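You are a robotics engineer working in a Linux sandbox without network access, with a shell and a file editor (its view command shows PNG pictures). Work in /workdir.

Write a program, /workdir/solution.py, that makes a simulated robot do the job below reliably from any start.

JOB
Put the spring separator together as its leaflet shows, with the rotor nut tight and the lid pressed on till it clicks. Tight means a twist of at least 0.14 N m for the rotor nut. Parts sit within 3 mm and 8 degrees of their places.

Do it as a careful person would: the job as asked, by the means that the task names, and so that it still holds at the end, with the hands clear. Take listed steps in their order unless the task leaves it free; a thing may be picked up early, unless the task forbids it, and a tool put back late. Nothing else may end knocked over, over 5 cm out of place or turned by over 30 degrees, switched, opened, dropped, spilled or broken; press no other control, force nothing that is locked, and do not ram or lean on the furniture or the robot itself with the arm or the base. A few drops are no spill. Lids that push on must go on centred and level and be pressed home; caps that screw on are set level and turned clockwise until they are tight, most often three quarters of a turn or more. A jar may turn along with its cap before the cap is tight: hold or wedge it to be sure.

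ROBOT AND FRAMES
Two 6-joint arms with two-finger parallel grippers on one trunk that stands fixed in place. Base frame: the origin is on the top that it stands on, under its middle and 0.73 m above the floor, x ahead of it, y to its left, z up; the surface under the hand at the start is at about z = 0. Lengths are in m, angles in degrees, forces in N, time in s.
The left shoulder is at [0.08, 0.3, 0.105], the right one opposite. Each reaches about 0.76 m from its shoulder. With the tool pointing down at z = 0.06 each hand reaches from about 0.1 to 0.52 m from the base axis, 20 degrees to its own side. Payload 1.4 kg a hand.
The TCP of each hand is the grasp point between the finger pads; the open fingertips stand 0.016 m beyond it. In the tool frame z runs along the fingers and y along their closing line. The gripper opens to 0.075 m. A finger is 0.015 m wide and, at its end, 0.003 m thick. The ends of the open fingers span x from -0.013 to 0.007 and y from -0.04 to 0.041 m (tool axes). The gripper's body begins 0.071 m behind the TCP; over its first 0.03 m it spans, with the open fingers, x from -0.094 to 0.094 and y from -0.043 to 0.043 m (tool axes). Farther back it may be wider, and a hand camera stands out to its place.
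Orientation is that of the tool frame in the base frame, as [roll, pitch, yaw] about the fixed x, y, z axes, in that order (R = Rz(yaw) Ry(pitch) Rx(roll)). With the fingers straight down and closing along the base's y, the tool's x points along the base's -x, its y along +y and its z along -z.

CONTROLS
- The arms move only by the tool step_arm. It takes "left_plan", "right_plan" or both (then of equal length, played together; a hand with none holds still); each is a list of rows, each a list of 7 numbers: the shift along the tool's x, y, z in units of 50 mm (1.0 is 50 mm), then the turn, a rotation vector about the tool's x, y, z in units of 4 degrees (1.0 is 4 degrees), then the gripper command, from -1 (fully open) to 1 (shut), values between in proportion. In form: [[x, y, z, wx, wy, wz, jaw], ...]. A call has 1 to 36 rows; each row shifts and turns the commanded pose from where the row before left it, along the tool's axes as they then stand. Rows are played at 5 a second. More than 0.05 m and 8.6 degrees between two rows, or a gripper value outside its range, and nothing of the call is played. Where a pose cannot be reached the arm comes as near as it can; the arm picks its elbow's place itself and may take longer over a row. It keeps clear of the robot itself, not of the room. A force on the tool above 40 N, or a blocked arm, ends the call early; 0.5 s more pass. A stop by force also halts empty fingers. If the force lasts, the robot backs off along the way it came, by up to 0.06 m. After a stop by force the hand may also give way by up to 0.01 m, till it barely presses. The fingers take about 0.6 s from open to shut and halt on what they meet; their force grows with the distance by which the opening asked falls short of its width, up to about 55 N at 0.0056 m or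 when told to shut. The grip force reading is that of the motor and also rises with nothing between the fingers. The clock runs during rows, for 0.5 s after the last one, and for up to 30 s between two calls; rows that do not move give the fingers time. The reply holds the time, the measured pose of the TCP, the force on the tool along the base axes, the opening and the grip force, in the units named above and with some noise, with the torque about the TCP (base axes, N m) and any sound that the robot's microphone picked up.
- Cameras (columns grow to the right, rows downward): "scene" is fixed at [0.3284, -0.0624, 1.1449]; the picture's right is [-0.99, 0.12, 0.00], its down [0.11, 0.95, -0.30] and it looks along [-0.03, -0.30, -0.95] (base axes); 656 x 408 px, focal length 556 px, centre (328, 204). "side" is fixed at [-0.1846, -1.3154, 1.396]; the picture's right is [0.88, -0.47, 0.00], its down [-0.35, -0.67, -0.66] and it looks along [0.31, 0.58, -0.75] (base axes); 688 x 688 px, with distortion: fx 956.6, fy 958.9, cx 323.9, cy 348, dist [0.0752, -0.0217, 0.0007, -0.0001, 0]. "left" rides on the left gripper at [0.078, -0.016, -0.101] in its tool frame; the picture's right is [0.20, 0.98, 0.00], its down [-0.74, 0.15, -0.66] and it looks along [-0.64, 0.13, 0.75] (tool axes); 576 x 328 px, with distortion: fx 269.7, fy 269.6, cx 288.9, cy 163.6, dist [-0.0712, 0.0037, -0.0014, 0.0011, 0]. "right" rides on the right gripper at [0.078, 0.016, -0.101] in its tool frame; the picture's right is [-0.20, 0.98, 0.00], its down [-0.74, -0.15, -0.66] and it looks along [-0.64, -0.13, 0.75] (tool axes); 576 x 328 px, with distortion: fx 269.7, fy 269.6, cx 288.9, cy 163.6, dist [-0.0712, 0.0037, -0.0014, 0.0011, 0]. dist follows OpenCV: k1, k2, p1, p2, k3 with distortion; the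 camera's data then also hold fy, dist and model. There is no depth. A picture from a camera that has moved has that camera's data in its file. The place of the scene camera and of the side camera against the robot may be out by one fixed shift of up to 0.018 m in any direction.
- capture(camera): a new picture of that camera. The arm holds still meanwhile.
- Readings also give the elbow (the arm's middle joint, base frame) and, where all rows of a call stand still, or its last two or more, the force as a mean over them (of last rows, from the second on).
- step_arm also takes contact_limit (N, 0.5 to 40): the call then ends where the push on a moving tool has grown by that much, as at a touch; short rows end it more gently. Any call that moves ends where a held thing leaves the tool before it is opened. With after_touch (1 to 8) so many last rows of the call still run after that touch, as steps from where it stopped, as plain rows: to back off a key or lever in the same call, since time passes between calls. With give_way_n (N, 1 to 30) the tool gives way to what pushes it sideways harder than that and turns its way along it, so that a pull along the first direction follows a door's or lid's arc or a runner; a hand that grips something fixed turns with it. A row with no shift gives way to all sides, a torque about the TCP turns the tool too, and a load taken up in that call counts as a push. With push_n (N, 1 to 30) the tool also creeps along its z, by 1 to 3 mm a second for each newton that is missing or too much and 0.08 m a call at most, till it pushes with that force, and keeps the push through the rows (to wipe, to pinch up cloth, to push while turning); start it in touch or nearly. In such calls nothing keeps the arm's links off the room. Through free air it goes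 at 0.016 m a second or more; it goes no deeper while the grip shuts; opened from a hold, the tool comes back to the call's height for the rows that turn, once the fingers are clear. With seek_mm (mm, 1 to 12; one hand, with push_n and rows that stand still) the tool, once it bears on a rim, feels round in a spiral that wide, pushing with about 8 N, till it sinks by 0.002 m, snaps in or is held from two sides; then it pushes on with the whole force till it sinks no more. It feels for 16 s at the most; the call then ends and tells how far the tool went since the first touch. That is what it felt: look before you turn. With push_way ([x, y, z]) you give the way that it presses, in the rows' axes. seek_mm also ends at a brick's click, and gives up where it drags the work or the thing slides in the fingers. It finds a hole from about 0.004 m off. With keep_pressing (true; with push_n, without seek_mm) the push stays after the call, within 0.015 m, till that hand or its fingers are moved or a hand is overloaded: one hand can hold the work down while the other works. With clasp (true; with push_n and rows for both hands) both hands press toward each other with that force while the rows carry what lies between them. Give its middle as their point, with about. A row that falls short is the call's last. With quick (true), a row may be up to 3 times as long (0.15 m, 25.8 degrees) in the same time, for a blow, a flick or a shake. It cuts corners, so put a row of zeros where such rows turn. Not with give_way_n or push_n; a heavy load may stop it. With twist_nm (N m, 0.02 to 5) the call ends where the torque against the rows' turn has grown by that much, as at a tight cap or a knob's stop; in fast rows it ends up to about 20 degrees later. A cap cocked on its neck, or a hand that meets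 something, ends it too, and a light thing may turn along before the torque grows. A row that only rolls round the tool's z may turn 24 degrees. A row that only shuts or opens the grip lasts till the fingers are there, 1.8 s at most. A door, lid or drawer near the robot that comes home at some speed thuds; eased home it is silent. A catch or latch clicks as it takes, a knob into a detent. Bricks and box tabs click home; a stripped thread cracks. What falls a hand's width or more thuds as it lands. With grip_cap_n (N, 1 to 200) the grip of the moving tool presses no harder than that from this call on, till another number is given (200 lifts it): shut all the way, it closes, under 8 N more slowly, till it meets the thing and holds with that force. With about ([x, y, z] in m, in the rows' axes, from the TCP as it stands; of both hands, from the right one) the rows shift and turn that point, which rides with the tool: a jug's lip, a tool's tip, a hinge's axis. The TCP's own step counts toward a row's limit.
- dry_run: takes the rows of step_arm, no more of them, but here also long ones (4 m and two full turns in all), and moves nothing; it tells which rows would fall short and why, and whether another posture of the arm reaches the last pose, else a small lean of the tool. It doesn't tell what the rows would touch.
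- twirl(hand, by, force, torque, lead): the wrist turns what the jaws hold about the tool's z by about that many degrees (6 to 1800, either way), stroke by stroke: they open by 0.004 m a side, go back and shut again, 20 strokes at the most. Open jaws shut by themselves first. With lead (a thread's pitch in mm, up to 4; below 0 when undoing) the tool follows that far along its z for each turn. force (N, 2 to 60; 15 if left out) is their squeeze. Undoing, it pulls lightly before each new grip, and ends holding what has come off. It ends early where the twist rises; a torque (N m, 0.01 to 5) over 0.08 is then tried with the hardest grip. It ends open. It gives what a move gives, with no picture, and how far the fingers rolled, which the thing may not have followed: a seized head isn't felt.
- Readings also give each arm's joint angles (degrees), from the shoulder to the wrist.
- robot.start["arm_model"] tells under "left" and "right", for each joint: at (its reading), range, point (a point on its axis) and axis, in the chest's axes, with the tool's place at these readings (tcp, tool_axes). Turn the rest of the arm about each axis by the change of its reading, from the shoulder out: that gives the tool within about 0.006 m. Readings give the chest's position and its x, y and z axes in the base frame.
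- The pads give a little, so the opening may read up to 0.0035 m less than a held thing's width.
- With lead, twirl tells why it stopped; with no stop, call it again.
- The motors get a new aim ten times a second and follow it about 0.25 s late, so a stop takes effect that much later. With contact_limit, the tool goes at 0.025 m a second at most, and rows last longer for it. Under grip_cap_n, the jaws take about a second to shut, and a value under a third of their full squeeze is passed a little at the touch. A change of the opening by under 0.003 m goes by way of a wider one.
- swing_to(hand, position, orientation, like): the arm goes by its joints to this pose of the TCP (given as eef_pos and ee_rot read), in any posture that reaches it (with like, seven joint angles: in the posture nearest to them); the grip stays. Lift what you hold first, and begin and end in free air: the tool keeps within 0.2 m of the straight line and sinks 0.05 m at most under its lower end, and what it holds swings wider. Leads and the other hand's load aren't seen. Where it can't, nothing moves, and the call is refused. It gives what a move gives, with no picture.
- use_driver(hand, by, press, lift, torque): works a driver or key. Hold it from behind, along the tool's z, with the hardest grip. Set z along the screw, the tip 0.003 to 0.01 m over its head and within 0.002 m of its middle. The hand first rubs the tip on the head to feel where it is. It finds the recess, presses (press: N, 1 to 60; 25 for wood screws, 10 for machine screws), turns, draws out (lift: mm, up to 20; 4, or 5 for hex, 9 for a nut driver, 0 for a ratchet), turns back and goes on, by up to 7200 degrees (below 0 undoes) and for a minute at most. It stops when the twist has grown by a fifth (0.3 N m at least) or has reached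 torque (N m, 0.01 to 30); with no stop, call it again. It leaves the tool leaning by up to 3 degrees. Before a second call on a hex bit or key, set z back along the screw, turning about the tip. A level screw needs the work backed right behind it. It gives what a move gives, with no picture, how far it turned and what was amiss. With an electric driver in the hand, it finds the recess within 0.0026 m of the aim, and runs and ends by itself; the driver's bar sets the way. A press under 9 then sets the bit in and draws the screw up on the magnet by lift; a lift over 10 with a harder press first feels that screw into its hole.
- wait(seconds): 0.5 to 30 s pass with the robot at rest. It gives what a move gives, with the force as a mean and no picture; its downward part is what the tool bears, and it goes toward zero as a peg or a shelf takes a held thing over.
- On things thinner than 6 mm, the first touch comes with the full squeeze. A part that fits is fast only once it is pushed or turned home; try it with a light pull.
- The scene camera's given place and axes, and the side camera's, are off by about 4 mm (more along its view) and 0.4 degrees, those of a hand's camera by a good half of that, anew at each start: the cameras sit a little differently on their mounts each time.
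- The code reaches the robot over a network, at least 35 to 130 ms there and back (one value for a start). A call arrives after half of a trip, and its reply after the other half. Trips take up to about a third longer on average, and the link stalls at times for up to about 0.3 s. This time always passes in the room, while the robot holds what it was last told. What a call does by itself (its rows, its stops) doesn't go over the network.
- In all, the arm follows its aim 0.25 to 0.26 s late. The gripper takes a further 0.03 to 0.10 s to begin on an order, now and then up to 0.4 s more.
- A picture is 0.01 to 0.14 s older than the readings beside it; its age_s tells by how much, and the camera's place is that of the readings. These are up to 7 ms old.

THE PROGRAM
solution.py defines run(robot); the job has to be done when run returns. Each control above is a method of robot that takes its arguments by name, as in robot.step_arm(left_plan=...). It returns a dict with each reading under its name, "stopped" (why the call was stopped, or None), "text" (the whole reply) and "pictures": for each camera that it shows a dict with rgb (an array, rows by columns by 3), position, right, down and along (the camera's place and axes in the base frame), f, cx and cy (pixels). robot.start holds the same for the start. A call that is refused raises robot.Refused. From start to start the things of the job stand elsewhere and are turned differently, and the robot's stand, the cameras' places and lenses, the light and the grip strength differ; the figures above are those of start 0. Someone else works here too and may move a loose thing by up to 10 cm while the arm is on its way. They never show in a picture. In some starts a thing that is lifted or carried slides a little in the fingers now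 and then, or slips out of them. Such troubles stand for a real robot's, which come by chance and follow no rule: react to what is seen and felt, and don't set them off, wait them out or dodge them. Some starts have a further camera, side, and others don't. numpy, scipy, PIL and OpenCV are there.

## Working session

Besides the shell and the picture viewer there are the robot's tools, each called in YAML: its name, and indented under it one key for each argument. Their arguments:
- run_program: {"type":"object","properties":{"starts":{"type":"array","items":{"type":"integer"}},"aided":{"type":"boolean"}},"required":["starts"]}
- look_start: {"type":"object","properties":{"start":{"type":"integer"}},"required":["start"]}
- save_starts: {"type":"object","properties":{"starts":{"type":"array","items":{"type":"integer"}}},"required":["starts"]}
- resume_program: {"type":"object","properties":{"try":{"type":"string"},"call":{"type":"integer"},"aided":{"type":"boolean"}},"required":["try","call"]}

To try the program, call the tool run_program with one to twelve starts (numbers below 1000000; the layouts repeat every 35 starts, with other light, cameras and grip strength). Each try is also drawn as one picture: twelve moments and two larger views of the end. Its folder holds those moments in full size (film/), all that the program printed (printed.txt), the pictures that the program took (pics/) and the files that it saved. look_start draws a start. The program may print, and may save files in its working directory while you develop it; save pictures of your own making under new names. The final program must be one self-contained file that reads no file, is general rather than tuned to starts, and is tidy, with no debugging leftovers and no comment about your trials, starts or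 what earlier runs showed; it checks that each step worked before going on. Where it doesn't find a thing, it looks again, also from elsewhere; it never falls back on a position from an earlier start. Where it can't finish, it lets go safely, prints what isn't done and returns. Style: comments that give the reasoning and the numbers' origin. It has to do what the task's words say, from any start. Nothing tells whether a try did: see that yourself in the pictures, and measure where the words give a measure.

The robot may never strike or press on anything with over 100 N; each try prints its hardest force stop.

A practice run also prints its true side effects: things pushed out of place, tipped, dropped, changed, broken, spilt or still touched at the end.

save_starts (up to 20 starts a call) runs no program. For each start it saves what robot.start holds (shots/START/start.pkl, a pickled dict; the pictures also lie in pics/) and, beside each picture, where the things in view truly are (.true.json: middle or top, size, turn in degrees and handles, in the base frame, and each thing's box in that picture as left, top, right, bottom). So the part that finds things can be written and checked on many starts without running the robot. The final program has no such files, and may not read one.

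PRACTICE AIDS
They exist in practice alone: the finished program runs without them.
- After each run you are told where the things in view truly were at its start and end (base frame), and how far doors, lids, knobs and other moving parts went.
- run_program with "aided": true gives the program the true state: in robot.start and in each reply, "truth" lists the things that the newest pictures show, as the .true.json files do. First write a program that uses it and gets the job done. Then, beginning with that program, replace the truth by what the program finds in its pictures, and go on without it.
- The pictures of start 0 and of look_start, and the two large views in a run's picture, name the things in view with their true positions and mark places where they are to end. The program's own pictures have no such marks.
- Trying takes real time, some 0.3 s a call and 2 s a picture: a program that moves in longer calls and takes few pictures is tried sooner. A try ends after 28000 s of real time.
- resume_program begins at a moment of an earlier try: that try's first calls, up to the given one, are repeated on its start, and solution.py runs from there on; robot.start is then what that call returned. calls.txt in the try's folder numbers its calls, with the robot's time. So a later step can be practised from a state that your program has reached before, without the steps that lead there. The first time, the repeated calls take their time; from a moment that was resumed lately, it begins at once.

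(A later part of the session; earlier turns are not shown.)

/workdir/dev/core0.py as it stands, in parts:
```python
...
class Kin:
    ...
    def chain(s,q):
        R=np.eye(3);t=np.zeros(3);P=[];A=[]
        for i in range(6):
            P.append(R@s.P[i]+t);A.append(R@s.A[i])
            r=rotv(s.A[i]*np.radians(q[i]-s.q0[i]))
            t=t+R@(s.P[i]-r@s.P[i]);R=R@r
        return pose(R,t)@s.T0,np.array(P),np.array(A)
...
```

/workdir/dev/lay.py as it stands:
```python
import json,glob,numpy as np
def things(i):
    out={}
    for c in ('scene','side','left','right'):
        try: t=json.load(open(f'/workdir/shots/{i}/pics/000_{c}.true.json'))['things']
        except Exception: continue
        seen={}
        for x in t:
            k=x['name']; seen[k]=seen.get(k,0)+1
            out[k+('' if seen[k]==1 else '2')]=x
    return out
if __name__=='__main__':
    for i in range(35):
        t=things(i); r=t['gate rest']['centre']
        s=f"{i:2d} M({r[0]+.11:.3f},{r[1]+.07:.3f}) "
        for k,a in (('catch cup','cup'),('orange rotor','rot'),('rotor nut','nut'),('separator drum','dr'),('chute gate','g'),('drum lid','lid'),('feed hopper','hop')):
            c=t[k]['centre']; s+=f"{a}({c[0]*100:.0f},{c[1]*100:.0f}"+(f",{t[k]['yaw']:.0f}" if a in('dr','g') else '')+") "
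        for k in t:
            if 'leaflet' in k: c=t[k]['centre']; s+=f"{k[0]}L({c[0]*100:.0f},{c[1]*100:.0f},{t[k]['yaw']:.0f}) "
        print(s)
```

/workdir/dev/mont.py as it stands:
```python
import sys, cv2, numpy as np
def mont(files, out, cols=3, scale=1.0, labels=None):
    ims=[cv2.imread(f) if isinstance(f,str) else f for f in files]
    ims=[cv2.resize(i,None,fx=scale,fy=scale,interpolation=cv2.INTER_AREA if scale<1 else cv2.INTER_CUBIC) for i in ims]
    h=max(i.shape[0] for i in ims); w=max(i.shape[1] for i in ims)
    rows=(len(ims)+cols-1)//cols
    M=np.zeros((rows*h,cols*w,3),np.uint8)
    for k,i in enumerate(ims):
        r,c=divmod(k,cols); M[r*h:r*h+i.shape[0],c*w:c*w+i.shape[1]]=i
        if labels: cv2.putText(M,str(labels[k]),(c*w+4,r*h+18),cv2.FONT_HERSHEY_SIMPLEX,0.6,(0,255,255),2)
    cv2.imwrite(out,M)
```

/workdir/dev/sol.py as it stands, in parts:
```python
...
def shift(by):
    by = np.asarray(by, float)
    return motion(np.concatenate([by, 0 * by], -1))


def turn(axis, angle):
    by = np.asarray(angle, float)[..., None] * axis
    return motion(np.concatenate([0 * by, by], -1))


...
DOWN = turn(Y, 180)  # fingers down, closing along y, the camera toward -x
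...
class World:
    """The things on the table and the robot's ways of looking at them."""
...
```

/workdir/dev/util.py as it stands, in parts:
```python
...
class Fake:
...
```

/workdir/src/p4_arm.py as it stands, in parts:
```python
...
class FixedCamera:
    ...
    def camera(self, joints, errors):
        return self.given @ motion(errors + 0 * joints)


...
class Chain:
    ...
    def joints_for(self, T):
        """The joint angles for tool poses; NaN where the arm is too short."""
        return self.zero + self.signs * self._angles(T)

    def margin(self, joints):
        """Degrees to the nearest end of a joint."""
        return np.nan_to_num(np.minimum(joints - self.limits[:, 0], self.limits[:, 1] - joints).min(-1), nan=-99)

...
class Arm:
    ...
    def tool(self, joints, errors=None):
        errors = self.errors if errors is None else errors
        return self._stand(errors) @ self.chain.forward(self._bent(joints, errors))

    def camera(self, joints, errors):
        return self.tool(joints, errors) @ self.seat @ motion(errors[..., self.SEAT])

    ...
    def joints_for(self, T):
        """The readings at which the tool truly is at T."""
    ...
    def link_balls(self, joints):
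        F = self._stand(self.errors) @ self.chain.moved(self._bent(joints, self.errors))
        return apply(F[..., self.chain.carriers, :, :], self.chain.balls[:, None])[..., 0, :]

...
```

```bash
cd /workdir; grep -n -i -E "traceback|error|pkl" runs/007_start2/printed.txt | head; grep -n "pkl" runs/005_start5/solution.py runs/006_start12/solution.py runs/007_start2/solution.py; grep -v -E "^(left_|right_|chest|t:|track)" runs/007_start2/printed.txt | cut -c1-220 | head -120
```

```text
runs/005_start5/solution.py:97:    def save(s,name=None): pickle.dump(s.log,open(name or s.side+'.pkl','wb'))
runs/006_start12/solution.py:97:    def save(s,name=None): pickle.dump(s.log,open(name or s.side+'.pkl','wb'))
runs/007_start2/solution.py:1121:        pickle.dump((s.start, s.calls), open('rec.pkl', 'wb'))
[[  -0.91   -0.      0.42  281.86]
 [  -0.      1.      0.   -299.82]
 [  -0.42    0.     -0.91  124.39]
 [   0.      0.      0.      1.  ]]
search scene leaflet [0.64 0.63 0.47 0.47 0.4  0.3  0.3  0.21 0.2 ] [ 522. -125.   -0.]
search scene leaflet [0.43 0.43 0.29] [534. 479.  -0.]
search scene base [0.6] [337. -87.   0.]
search scene drum [0.68 0.16] [353.  70.  -0.]
search scene lid [0.8  0.21] [ 326. -308.   -0.]
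search scene catch cup [0.63] [ 420. -160.    0.]
search scene rotor [0.7  0.24] [212.  39.  -0.]
search scene hopper [0.68] [ 107. -132.    0.]
search scene gate rest [0.55] [ 228. -152.    0.]
search scene chute gate [0.62 0.28 0.2 ] [ 410. -267.    6.]
search scene rotor nut [0.69 0.27 0.18 0.12] [ 240. -269.    0.]
rest t 7.1 q-aim [ 0.03  0.   -0.   -0.   -0.    0.03] pos-aim [-0.   0.2  0. ] F [ 0.2 -0.1  0. ] None
66
view t 12.5 q-aim [-0.39  0.32 -0.05 -0.07  0.37 -0.06] pos-aim [ 2.03 -2.79 -1.65] F [1.6 0.4 0.6] None
    [  22.54   12.8    86.49   84.16   70.3  -110.15] {'base': 0.48, 'gate rest': 0.43, 'catch cup': 0.77, 'rotor': 0.5, 'drum': 0.4, 'hopper': 0.6}
view t 15.3 q-aim [ 0.14 -0.18 -0.04  0.2   0.05 -0.05] pos-aim [-0.83  0.32  0.67] F [1.5 0.4 0.3] None
    [  17.75  -23.5   129.58   47.95   64.06 -108.25] {'base': 0.55, 'gate rest': 0.48, 'rotor': 0.52, 'drum': 0.44, 'hopper': 0.61}
view t 18.6 q-aim [ 0.19 -0.24 -0.35 -0.08 -0.13 -0.26] pos-aim [-0.12  2.51  2.8 ] F [ 0.3 -2.   0.5] None
    [ 69.09 -27.11 148.48  29.25 131.48 -94.34] {'base': 0.45, 'gate rest': 0.48, 'rotor': 0.59, 'rotor nut': 0.61, 'drum': 0.65}
view t 24.6 q-aim [ 0.33  0.01  0.16 -0.2   0.4  -0.21] pos-aim [-0.17  0.45 -1.19] F [-0.7  0.3 -1.3] None
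    [ 15.74   5.91  97.3   67.5   66.69 -14.42] {'base': 0.58, 'catch cup': 0.74, 'drum': 0.56, 'chute gate': 0.64, 'lid': 0.6}
view t 28.3 q-aim [ 0.    0.08 -0.32  0.4   0.4  -0.27] pos-aim [ 0.48 -0.89  0.06] F [ 0.2  0.7 -0.3] None
    [ -1.37 -22.88 140.31  30.57  50.35  38.36] {'base': 0.53, 'gate rest': 0.53, 'catch cup': 0.66, 'rotor nut': 0.42, 'lid': 0.69}
view t 31.7 q-aim [ 0.07  0.1  -0.05 -0.23 -0.21  0.19] pos-aim [0.33 1.01 0.86] F [1.6 0.  0.6] None
    [ 18.52 -44.52 152.01  28.32  80.46 110.32] {'base': 0.53, 'gate rest': 0.5, 'catch cup': 0.72, 'chute gate': 0.41, 'lid': 0.63, 'hopper': 0.57}
view t 34.7 q-aim [-0.13  0.01 -0.09  0.26 -0.08 -0.14] pos-aim [-0.47 -0.73  0.31] F [-2.1 -1.3 -1. ] None
    [ 26.13   8.94  90.36  80.7   90.01 114.05] {'base': 0.56, 'gate rest': 0.49, 'catch cup': 0.76, 'rotor nut': 0.47, 'lid': 0.61, 'hopper': 0.62}
[-15.88 -10.29   1.77  -0.32  -0.64   0.     0.16  -0.16   0.85  -5.    -0.54   2.42   0.     0.05  -0.08   0.39   0.4    0.06   1.43  -0.83  -4.31   0.05   0.11  -0.04]
(np.float64(33.88095028987213), 150, 20)
over t 42.3 q-aim [-0.11  0.15 -0.23  0.09  0.02 -0.05] pos-aim [0.9  0.36 0.05] F [-3.3 -6.9 -2.5] None
rest t 43.3 q-aim [-0.08  0.09 -0.2  -0.    0.11 -0.02] pos-aim [1.   0.56 0.15] F [ 0.2 -0.3  1.2] None
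rest t 44.5 q-aim [-0.08  0.1  -0.18 -0.02  0.11 -0.02] pos-aim [1.   0.56 0.05] F [-0.6 -0.5 -0.1] None
step [1. 0. 0.] 1 t 45.3 q-aim [-0.11  0.29 -0.35  0.06  0.02 -0.05] pos-aim [ 1.07  0.92 -0.34] F [-0.6  1.3  0.6] None
step [1. 0. 0.] 2 t 46.1 q-aim [-0.12  0.42 -0.13  0.11  0.06 -0.06] pos-aim [ 0.84 -0.32 -1.73] F [0.7 2.3 0.7] None
step [1. 0. 0.] 3 t 46.9 q-aim [-0.22  0.3  -0.09  0.09  0.06 -0.16] pos-aim [ 1.42 -0.56 -1.21] F [ 0.5  1.9 -0.2] None
step [1. 0. 0.] 4 t 47.7 q-aim [-0.14  0.35 -0.14  0.09  0.05 -0.08] pos-aim [ 0.99 -0.21 -1.3 ] F [0.4 1.1 0.5] None
step [1. 0. 0.] 5 t 48.5 q-aim [-0.14  0.31 -0.09  0.07  0.05 -0.08] pos-aim [ 0.97 -0.35 -1.28] F [0.5 1.5 0.9] None
step [1. 0. 0.] 4 t 49.4 q-aim [-0.12  0.09  0.21 -0.01  0.05 -0.06] pos-aim [ 0.49 -1.21 -1.2 ] F [ 0.3 -0.6 -1.4] None
step [1. 0. 0.] 3 t 50.2 q-aim [-0.15 -0.13  0.47 -0.14  0.04 -0.09] pos-aim [ 0.52 -1.76 -1.01] F [-0.2 -1.6 -1.2] None
step [1. 0. 0.] 2 t 51.0 q-aim [-0.13 -0.27  0.47 -0.19  0.02 -0.07] pos-aim [ 0.44 -1.42 -0.33] F [-1.3 -2.5 -0.8] None
step [1. 0. 0.] 1 t 51.8 q-aim [-0.08 -0.13  0.29 -0.16  0.03 -0.12] pos-aim [ 0.37 -0.78 -0.44] F [-0.7 -4.  -1.2] None
step [1. 0. 0.] 0 t 52.6 q-aim [-0.22 -0.05  0.06 -0.11  0.12 -0.16] pos-aim [ 1.7  -0.34 -0.05] F [-3.  -4.3 -0.4] None
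step [0. 1. 0.] 1 t 53.5 q-aim [-0.1  -0.16  0.2  -0.13  0.01 -0.15] pos-aim [ 0.61 -0.5   0.04] F [-1.2 -5.3 -1.8] None
step [0. 1. 0.] 2 t 54.3 q-aim [-0.36 -0.09  0.09 -0.08  0.02 -0.41] pos-aim [ 2.33 -0.76  0.13] F [-0.3 -0.9 -0.5] None
step [0. 1. 0.] 3 t 55.1 q-aim [-0.31 -0.09  0.03 -0.04  0.09 -0.25] pos-aim [ 2.14 -0.63  0.31] F [ 0.5  0.4 -0.6] None
step [0. 1. 0.] 4 t 55.9 q-aim [-0.24 -0.09  0.01 -0.02  0.09 -0.28] pos-aim [ 1.76 -0.49  0.4 ] F [-0.5 -1.  -1. ] None
step [0. 1. 0.] 5 t 56.8 q-aim [-0.18 -0.14 -0.02  0.07  0.07 -0.22] pos-aim [ 1.27 -0.55  0.89] F [-1.1 -1.5 -0.5] None
step [0. 1. 0.] 4 t 57.6 q-aim [-0.07  0.08 -0.39  0.22  0.07 -0.02] pos-aim [0.86 0.61 1.1 ] F [-0.4 -2.2 -1.3] None
step [0. 1. 0.] 3 t 58.4 q-aim [-0.04 -0.02 -0.31  0.14  0.07  0.02] pos-aim [0.64 0.67 1.31] F [ 0.  -0.2 -0.4] None
step [0. 1. 0.] 2 t 59.2 q-aim [ 0.07 -0.01 -0.31  0.12  0.07  0.12] pos-aim [0.03 0.94 1.23] F [-0.2 -0.3  0.1] None
step [0. 1. 0.] 1 t 60.0 q-aim [ 0.06  0.01 -0.34  0.13  0.08  0.12] pos-aim [0.11 1.   1.24] F [-1.1 -0.8  0.3] None
step [0. 1. 0.] 0 t 60.8 q-aim [-0.01  0.02 -0.34  0.22  0.01  0.05] pos-aim [0.2  0.56 1.25] F [ 0.  -2.  -0.7] None
step [0. 0. 1.] 1 t 61.6 q-aim [-0.13 -0.   -0.14  0.15  0.02 -0.07] pos-aim [ 0.8  -0.26  0.65] F [0.6 2.1 0.1] None
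step [0. 0. 1.] 2 t 62.4 q-aim [ 0.07 -0.06 -0.17  0.14  0.01  0.02] pos-aim [-0.29  0.33  1.05] F [-1.6 -5.3 -0.9] None
step [0. 0. 1.] 3 t 63.2 q-aim [-0.08 -0.04 -0.37  0.31  0.01 -0.02] pos-aim [0.62 0.21 1.75] F [0.5 0.7 0.3] None
step [0. 0. 1.] 4 t 64.0 q-aim [-0.03 -0.09 -0.51  0.41 -0.    0.03] pos-aim [0.32 0.59 2.65] F [0.5 0.4 0.1] None
step [0. 0. 1.] 5 t 64.8 q-aim [-0.02 -0.09 -0.17  0.17  0.01  0.04] pos-aim [0.13 0.08 1.25] F [-1.   1.1  0.2] None
step [0. 0. 1.] 4 t 65.7 q-aim [-0.07 -0.07  0.02 -0.04  0.01 -0.01] pos-aim [ 0.42 -0.01  0.25] F [-0.5 -0.2  0.1] None
step [0. 0. 1.] 3 t 66.5 q-aim [-0.07 -0.01  0.17 -0.15  0.02 -0.02] pos-aim [ 0.42 -0.29 -0.65] F [-0.5 -0.4  0.1] None
step [0. 0. 1.] 2 t 67.3 q-aim [-0.01  0.08  0.01  0.01  0.02  0.05] pos-aim [ 0.01 -0.17 -0.45] F [-0.8 -1.5 -1.3] None
step [0. 0. 1.] 1 t 68.1 q-aim [-0.05  0.16 -0.08 -0.07  0.02  0.01] pos-aim [ 0.5   0.44 -0.65] F [-1.2 -2.2 -0.8] None
step [0. 0. 1.] 0 t 68.9 q-aim [-0.08  0.09  0.11 -0.19  0.02 -0.02] pos-aim [ 0.6   0.06 -1.05] F [-1.6 -0.9 -1.4] None
dither t 72.1 q-aim [-0.09  0.19  0.01  0.02 -0.16 -0.13] pos-aim [ 0.1  -0.24 -1.05] F [-1.  -6.1 -2.3] None
dither t 75.3 q-aim [ 0.03  0.05  0.35 -0.28 -0.17 -0.11] pos-aim [-0.7  -0.24 -1.75] F [-0.6  0.5 -1.5] None
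dither t 78.7 q-aim [ 0.01  0.24 -0.2   0.07  0.04 -0.13] pos-aim [ 0.3   0.46 -0.55] F [-0.6 -0.7  0.2] None
down 70 true 70.4 t 79.5 q-aim [-0.02  0.02 -0.07  0.27  0.05 -0.16] pos-aim [ 0.14 -0.84  0.45] F [0.1 1.7 1. ] None
down 66 true 68.1 t 80.6 q-aim [ 0.01 -0.08 -0.4   0.29  0.01 -0.13] pos-aim [0.26 0.69 2.05] F [0.4 0.1 0. ] None
down 62 true 64.3 t 81.4 q-aim [-0.03  0.11 -0.7   0.5   0.02 -0.17] pos-aim [0.69 1.02 2.24] F [0. 0. 1.] None
down 58 true 60.3 t 82.2 q-aim [-0.02  0.1  -0.69  0.5   0.01 -0.06] pos-aim [0.52 1.06 2.24] F [-0.1  0.2  0.6] None
down 54 true 55.5 t 83.0 q-aim [-0.04  0.16 -0.62  0.27  0.   -0.08] pos-aim [0.85 1.59 1.44] F [-0.1  0.3  1.2] None
down 50 true 51.0 t 83.8 q-aim [ 0.11  0.1  -0.39  0.2   0.01 -0.04] pos-aim [-0.23  1.12  0.94] F [-0.3 -5.3  0.8] None
down 46 true 47.3 t 84.6 q-aim [-0.07  0.01 -0.35  0.15  0.01 -0.21] pos-aim [0.9  0.85 1.24] F [1.2 4.7 1.6] None
down 42 true 43.1 t 85.4 q-aim [ 0.03  0.41 -0.91  0.31  0.   -0.11] pos-aim [0.83 2.78 1.04] F [0.8 2.8 1.1] None
down 38 true 38.8 t 86.2 q-aim [ 0.08  0.46 -0.91  0.37  0.02 -0.16] pos-aim [0.55 2.61 0.84] F [2. 6. 1.] None
down 34 true 35.2 t 87.1 q-aim [-0.03  0.26 -0.68  0.44  0.02 -0.17] pos-aim [0.78 1.24 1.24] F [ 0.5 -1.2  0.2] None
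down 30 true 32.2 t 87.9 q-aim [ 0.01  0.23 -0.9   0.49  0.   -0.13] pos-aim [0.81 2.26 2.14] F [-0.7  0.   0.5] None
down 26 true 27.0 t 88.7 q-aim [-0.05  0.35 -0.79  0.37  0.01 -0.09] pos-aim [1.03 1.99 1.04] F [-0.3  0.9 -0.1] None
down 22 true 24.3 t 89.5 q-aim [-0.05  0.28 -0.99  0.55  0.01 -0.19] pos-aim [1.26 2.42 2.24] F [0.1 0.9 0.5] None
down 18 true 20.9 t 90.3 q-aim [-0.08  0.05 -0.79  0.57  0.01 -0.22] pos-aim [1.19 1.55 2.84] F [0.9 2.7 1. ] None
down 14 true 15.8 t 91.1 q-aim [-0.16 -0.02 -0.42  0.28  0.01 -0.3 ] pos-aim [1.51 0.77 1.74] F [-0.3  0.9  1.5] None
down 10 true 15.7 t 91.9 q-aim [-0.09 -0.3  -0.93  1.06  0.01 -0.23] pos-aim [1.04 0.9  5.64] F [0.6 2.5 4.1] None
down 6 true 15.5 t 92.7 q-aim [-0.09 -0.54 -1.46  1.84  0.01 -0.23] pos-aim [1.06 1.03 9.43] F [-0.5 -1.6  5.8] None
down 2 true 15.5 t 93.5 q-aim [ 0.02 -0.91 -1.88  2.53 -0.   -0.22] pos-aim [ 0.49  1.35 13.43] F [ 0.5 -0.1  7.3] None
up t 95.3 q-aim [-0.05  1.07 -0.85  0.29 -0.02 -0.28] pos-aim [ 1.1   1.96 -2.65] F [-3.  -7.4 -2.6] None
touch 73.0 t 96.5 q-aim [ 0.  0. -0.  0.  0.  0.] pos-aim [0. 0. 0.] F [0.5 1.8 0.4] stopped in row 3 (right hand): the force on the tool changed by as much as was asked; the commanded pose now lies on the row's line, as
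right joints allow a turn about the tool's z of: [130.0, -110.0]
stopped in row 3 (right hand): the force on the tool changed by as much as was asked; the commanded pose now lies on the row's line, as far along as the tool got
rest 73.0 t 97.7 q-aim [ 0.  0. -0.  0.  0.  0.] pos-aim [0. 0. 0.] F [0.1 1.1 0.8] None
up t 99.5 q-aim [ 0.05 -0.25  0.42 -0.18  0.09  0.41] pos-aim [-0.7  -0.94 -0.25] F [ 2.4  7.5 -0.1] None
touch 16.8 t 106.1 q-aim [-0.  0. -0.  0.  0. -0.] pos-aim [0. 0. 0.] F [-0.1  0.4 -0.2] stopped in row 30 (right hand): the force on the tool changed by as much as was asked; the commanded pose now lies on the row's lin
right joints allow a turn about the tool's z of: [120.0, -120.0]
stopped in row 30 (right hand): the force on the tool changed by as much as was asked; the commanded pose now lies on the row's line, as far along as the tool got
rest 16.5 t 107.3 q-aim [-0.01  0.19 -0.19  0.1   0.01 -0.01] pos-aim [ 0.2  0.3 -0.3] F [-1.  -1.9  0. ] None
up t 109.0 q-aim [ 0.07  0.79  0.29 -0.78  0.03  0.13] pos-aim [ 0.1   1.56 -6.05] F [-0.3 -1.6 -0.2] None
touch 15.5 t 115.7 q-aim [ 0.01 -1.4  -1.63  2.58 -0.12 -0.13] pos-aim [-0.1   0.71 15.33] F [ 1.7  5.1 10.3] None
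right joints allow a turn about the tool's z of: [130.0, -110.0]
rest 15.8 t 116.9 q-aim [-0.15 -0.05  0.    0.06 -0.08 -0.25] pos-aim [ 0.7 -0.4  0.3] F [-1.1  0.   1.6] None
up t 118.7 q-aim [ 0.02  0.15  0.94 -0.77 -0.13 -0.32] pos-aim [-0.6  -1.04 -4.75] F [-0.2 -0.7 -2. ] None
near t 120.5 q-aim [-0.22  0.07 -0.02 -0.21 -0.18 -0.37] pos-aim [ 1.27  0.5  -0.56] F [-1.8 -2.1  1.6] None
push 15.7 t 124.1 q-aim [ 0.07 -0.25  1.43 -1.87 -0.06  0.06] pos-aim [-0.5  0.5 -5.1] F [0.2 4.2 9.2] None
right joints allow a turn about the tool's z of: [130.0, -110.0]
rest 15.7 t 125.3 q-aim [ 0.07 -0.25  1.43 -1.87 -0.06  0.06] pos-aim [-0.5  0.5 -5.1] F [0.  3.3 8.9] None
up t 127.1 q-aim [-0.21  0.49  4.83 -4.98 -0.23 -0.35] pos-aim [ -0.    -2.64 -23.85] F [-2.3 -4.1 -3.4] None
```

```bash
cd /workdir; export OMP_NUM_THREADS=1 OPENBLAS_NUM_THREADS=1; cat > dev/t6.py <<'E'
from util import *
w=World(Fake(16)); a=w.arms[0]
print(a.chain.limits)
for q in ([-20,100,65],[-25,105,70],[-30,115,70],[-35,115,75],[-15,95,80],[-30,105,85],[-10,100,75]):
    J=np.r_[0,q,90,0]; T=a.tool(J); print(q,T[:3,3],T[:3,2],a.camera(J,a.errors)[:3,3], a.link_balls(J)[:,0].min())
for M in ((348,-32),(298,-32),(348,-82)):
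  for z in (118,128):
    for lean in (0,4,8,12):
        h=np.degrees(np.arctan2(M[1]+300,M[0]-60))
        yaws=np.arange(-120,121,20)
        T=shift([*M,z-10])@turn(Z,h+yaws)@turn(Y,-lean)@DOWN@shift([3,0,-10])
        print(M,z,lean,a.chain.margin(a.joints_for(T)).round())
E
python3 dev/t6.py
```

```text
[[-148.  173.]
 [ -88.  118.]
 [   2.  175.]
 [ -88.   88.]
 [   2.  178.]
 [-118.  118.]]
[-20, 100, 65] [ 322.17 -300.01  232.78] [ 0.57 -0.   -0.82] [ 200.39 -284.31  270.18] -10.420200891569095
[-25, 105, 70] [ 281.15 -300.01  215.93] [ 0.5  -0.   -0.87] [ 163.08 -284.31  263.8 ] -31.70469402197469
[-30, 115, 70] [ 248.32 -300.01  178.52] [ 0.42 -0.   -0.91] [ 134.88 -284.31  236.5 ] -52.13980120755154
[-35, 115, 75] [ 220.91 -300.01  186.64] [ 0.42 -0.   -0.91] [ 107.47 -284.31  244.62] -71.56999894356214
[-15, 95, 80] [ 283.2  -300.01  220.92] [ 0.34 -0.   -0.94] [ 175.24 -284.31  288.57] 11.551690339014641
[-30, 105, 85] [ 209.77 -300.01  214.27] [ 0.34 -0.   -0.94] [ 101.82 -284.31  281.92] -52.13980120755153
[-10, 100, 75] [ 298.68 -300.01  181.65] [ 0.26 -0.   -0.97] [ 197.03 -284.31  258.44] 34.04376031052111
(348, -32) 118 0 [3. 8. 6. 4. 2. 1. 1. 1. 2. 4. 6. 8. 3.]
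(348, -32) 118 4 [2. 7. 7. 7. 7. 7. 7. 7. 8. 7. 7. 7. 2.]
(348, -32) 118 8 [-0.  6.  8. 10. 12. 13. 14. 14. 12. 10.  8.  6. -0.]
(348, -32) 118 12 [-2.  4.  9. 13. 17. 19. 20. 19. 17. 13.  9.  4. -2.]
(348, -32) 128 0 [ 3.  6.  4.  2. -0. -2. -2. -2. -0.  2.  4.  6.  3.]
(348, -32) 128 4 [2. 4. 5. 5. 5. 5. 5. 5. 5. 5. 5. 4. 2.]
(348, -32) 128 8 [-0.  3.  6.  8. 10. 11. 11. 11. 10.  8.  6.  3. -0.]
(348, -32) 128 12 [-3.  2.  6. 11. 15. 17. 18. 17. 15. 11.  6.  2. -3.]
(298, -32) 118 0 [ 4. 11. 10.  9.  8.  7.  7.  7.  8.  9. 10. 11.  4.]
(298, -32) 118 4 [ 2. 10. 11. 12. 12. 12. 12. 12. 12. 12. 11. 10.  2.]
(298, -32) 118 8 [ 0.  9. 12. 14. 16. 17. 18. 17. 16. 14. 12.  9.  0.]
(298, -32) 118 12 [-2.  8. 12. 17. 20. 22. 23. 22. 20. 17. 12.  8. -2.]
(298, -32) 128 0 [4. 9. 8. 7. 5. 5. 4. 5. 5. 7. 8. 9. 4.]
(298, -32) 128 4 [ 2.  8.  9.  9. 10. 10. 10. 10. 10.  9.  9.  8.  2.]
(298, -32) 128 8 [ 0.  7.  9. 12. 14. 15. 15. 15. 14. 12.  9.  7.  0.]
(298, -32) 128 12 [-2.  5. 10. 14. 18. 20. 21. 20. 18. 14. 10.  5. -2.]
(348, -82) 118 0 [ 4. 11. 10.  9.  7.  7.  6.  7.  7.  9. 10. 11.  4.]
(348, -82) 118 4 [ 2. 10. 11. 11. 12. 12. 12. 12. 12. 11. 11. 10.  2.]
(348, -82) 118 8 [ 0.  9. 11. 14. 16. 17. 17. 17. 16. 14. 11.  9.  0.]
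(348, -82) 118 12 [-2.  7. 12. 16. 20. 22. 23. 22. 20. 16. 12.  7. -2.]
(348, -82) 128 0 [4. 9. 8. 6. 5. 4. 4. 4. 5. 6. 8. 9. 4.]
(348, -82) 128 4 [ 2.  8.  8.  9.  9.  9. 10.  9.  9.  9.  8.  8.  2.]
(348, -82) 128 8 [ 0.  7.  9. 12. 13. 15. 15. 15. 13. 12.  9.  7.  0.]
(348, -82) 128 12 [-2.  5. 10. 14. 18. 20. 21. 20. 18. 14. 10.  5. -2.]
```

```bash
cd /workdir; cat dev/mont.py; python3 - <<'E'
import glob,cv2,numpy as np
fs=sorted(glob.glob('shots/*/pics/000_side.png'),key=lambda f:int(f.split('/')[1]))
print(len(fs),[f.split('/')[1] for f in fs])
ims=[cv2.resize(cv2.imread(f),(400,400),interpolation=cv2.INTER_AREA) for f in fs[:12]]
cv2.imwrite('dev/m.png',np.vstack([np.hstack(ims[i:i+4]) for i in range(0,12,4)]))
E
```

```text
import sys, cv2, numpy as np
def mont(files, out, cols=3, scale=1.0, labels=None):
    ims=[cv2.imread(f) if isinstance(f,str) else f for f in files]
    ims=[cv2.resize(i,None,fx=scale,fy=scale,interpolation=cv2.INTER_AREA if scale<1 else cv2.INTER_CUBIC) for i in ims]
    h=max(i.shape[0] for i in ims); w=max(i.shape[1] for i in ims)
    rows=(len(ims)+cols-1)//cols
    M=np.zeros((rows*h,cols*w,3),np.uint8)
    for k,i in enumerate(ims):
        r,c=divmod(k,cols); M[r*h:r*h+i.shape[0],c*w:c*w+i.shape[1]]=i
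        if labels: cv2.putText(M,str(labels[k]),(c*w+4,r*h+18),cv2.FONT_HERSHEY_SIMPLEX,0.6,(0,255,255),2)
    cv2.imwrite(out,M)
35 ['0', '1', '2', '3', '4', '5', '6', '7', '8', '9', '10', '11', '12', '13', '14', '15', '16', '17', '18', '19', '20', '21', '22', '23', '24', '25', '26', '27', '28', '29', '30', '31', '32', '33', '34']
```

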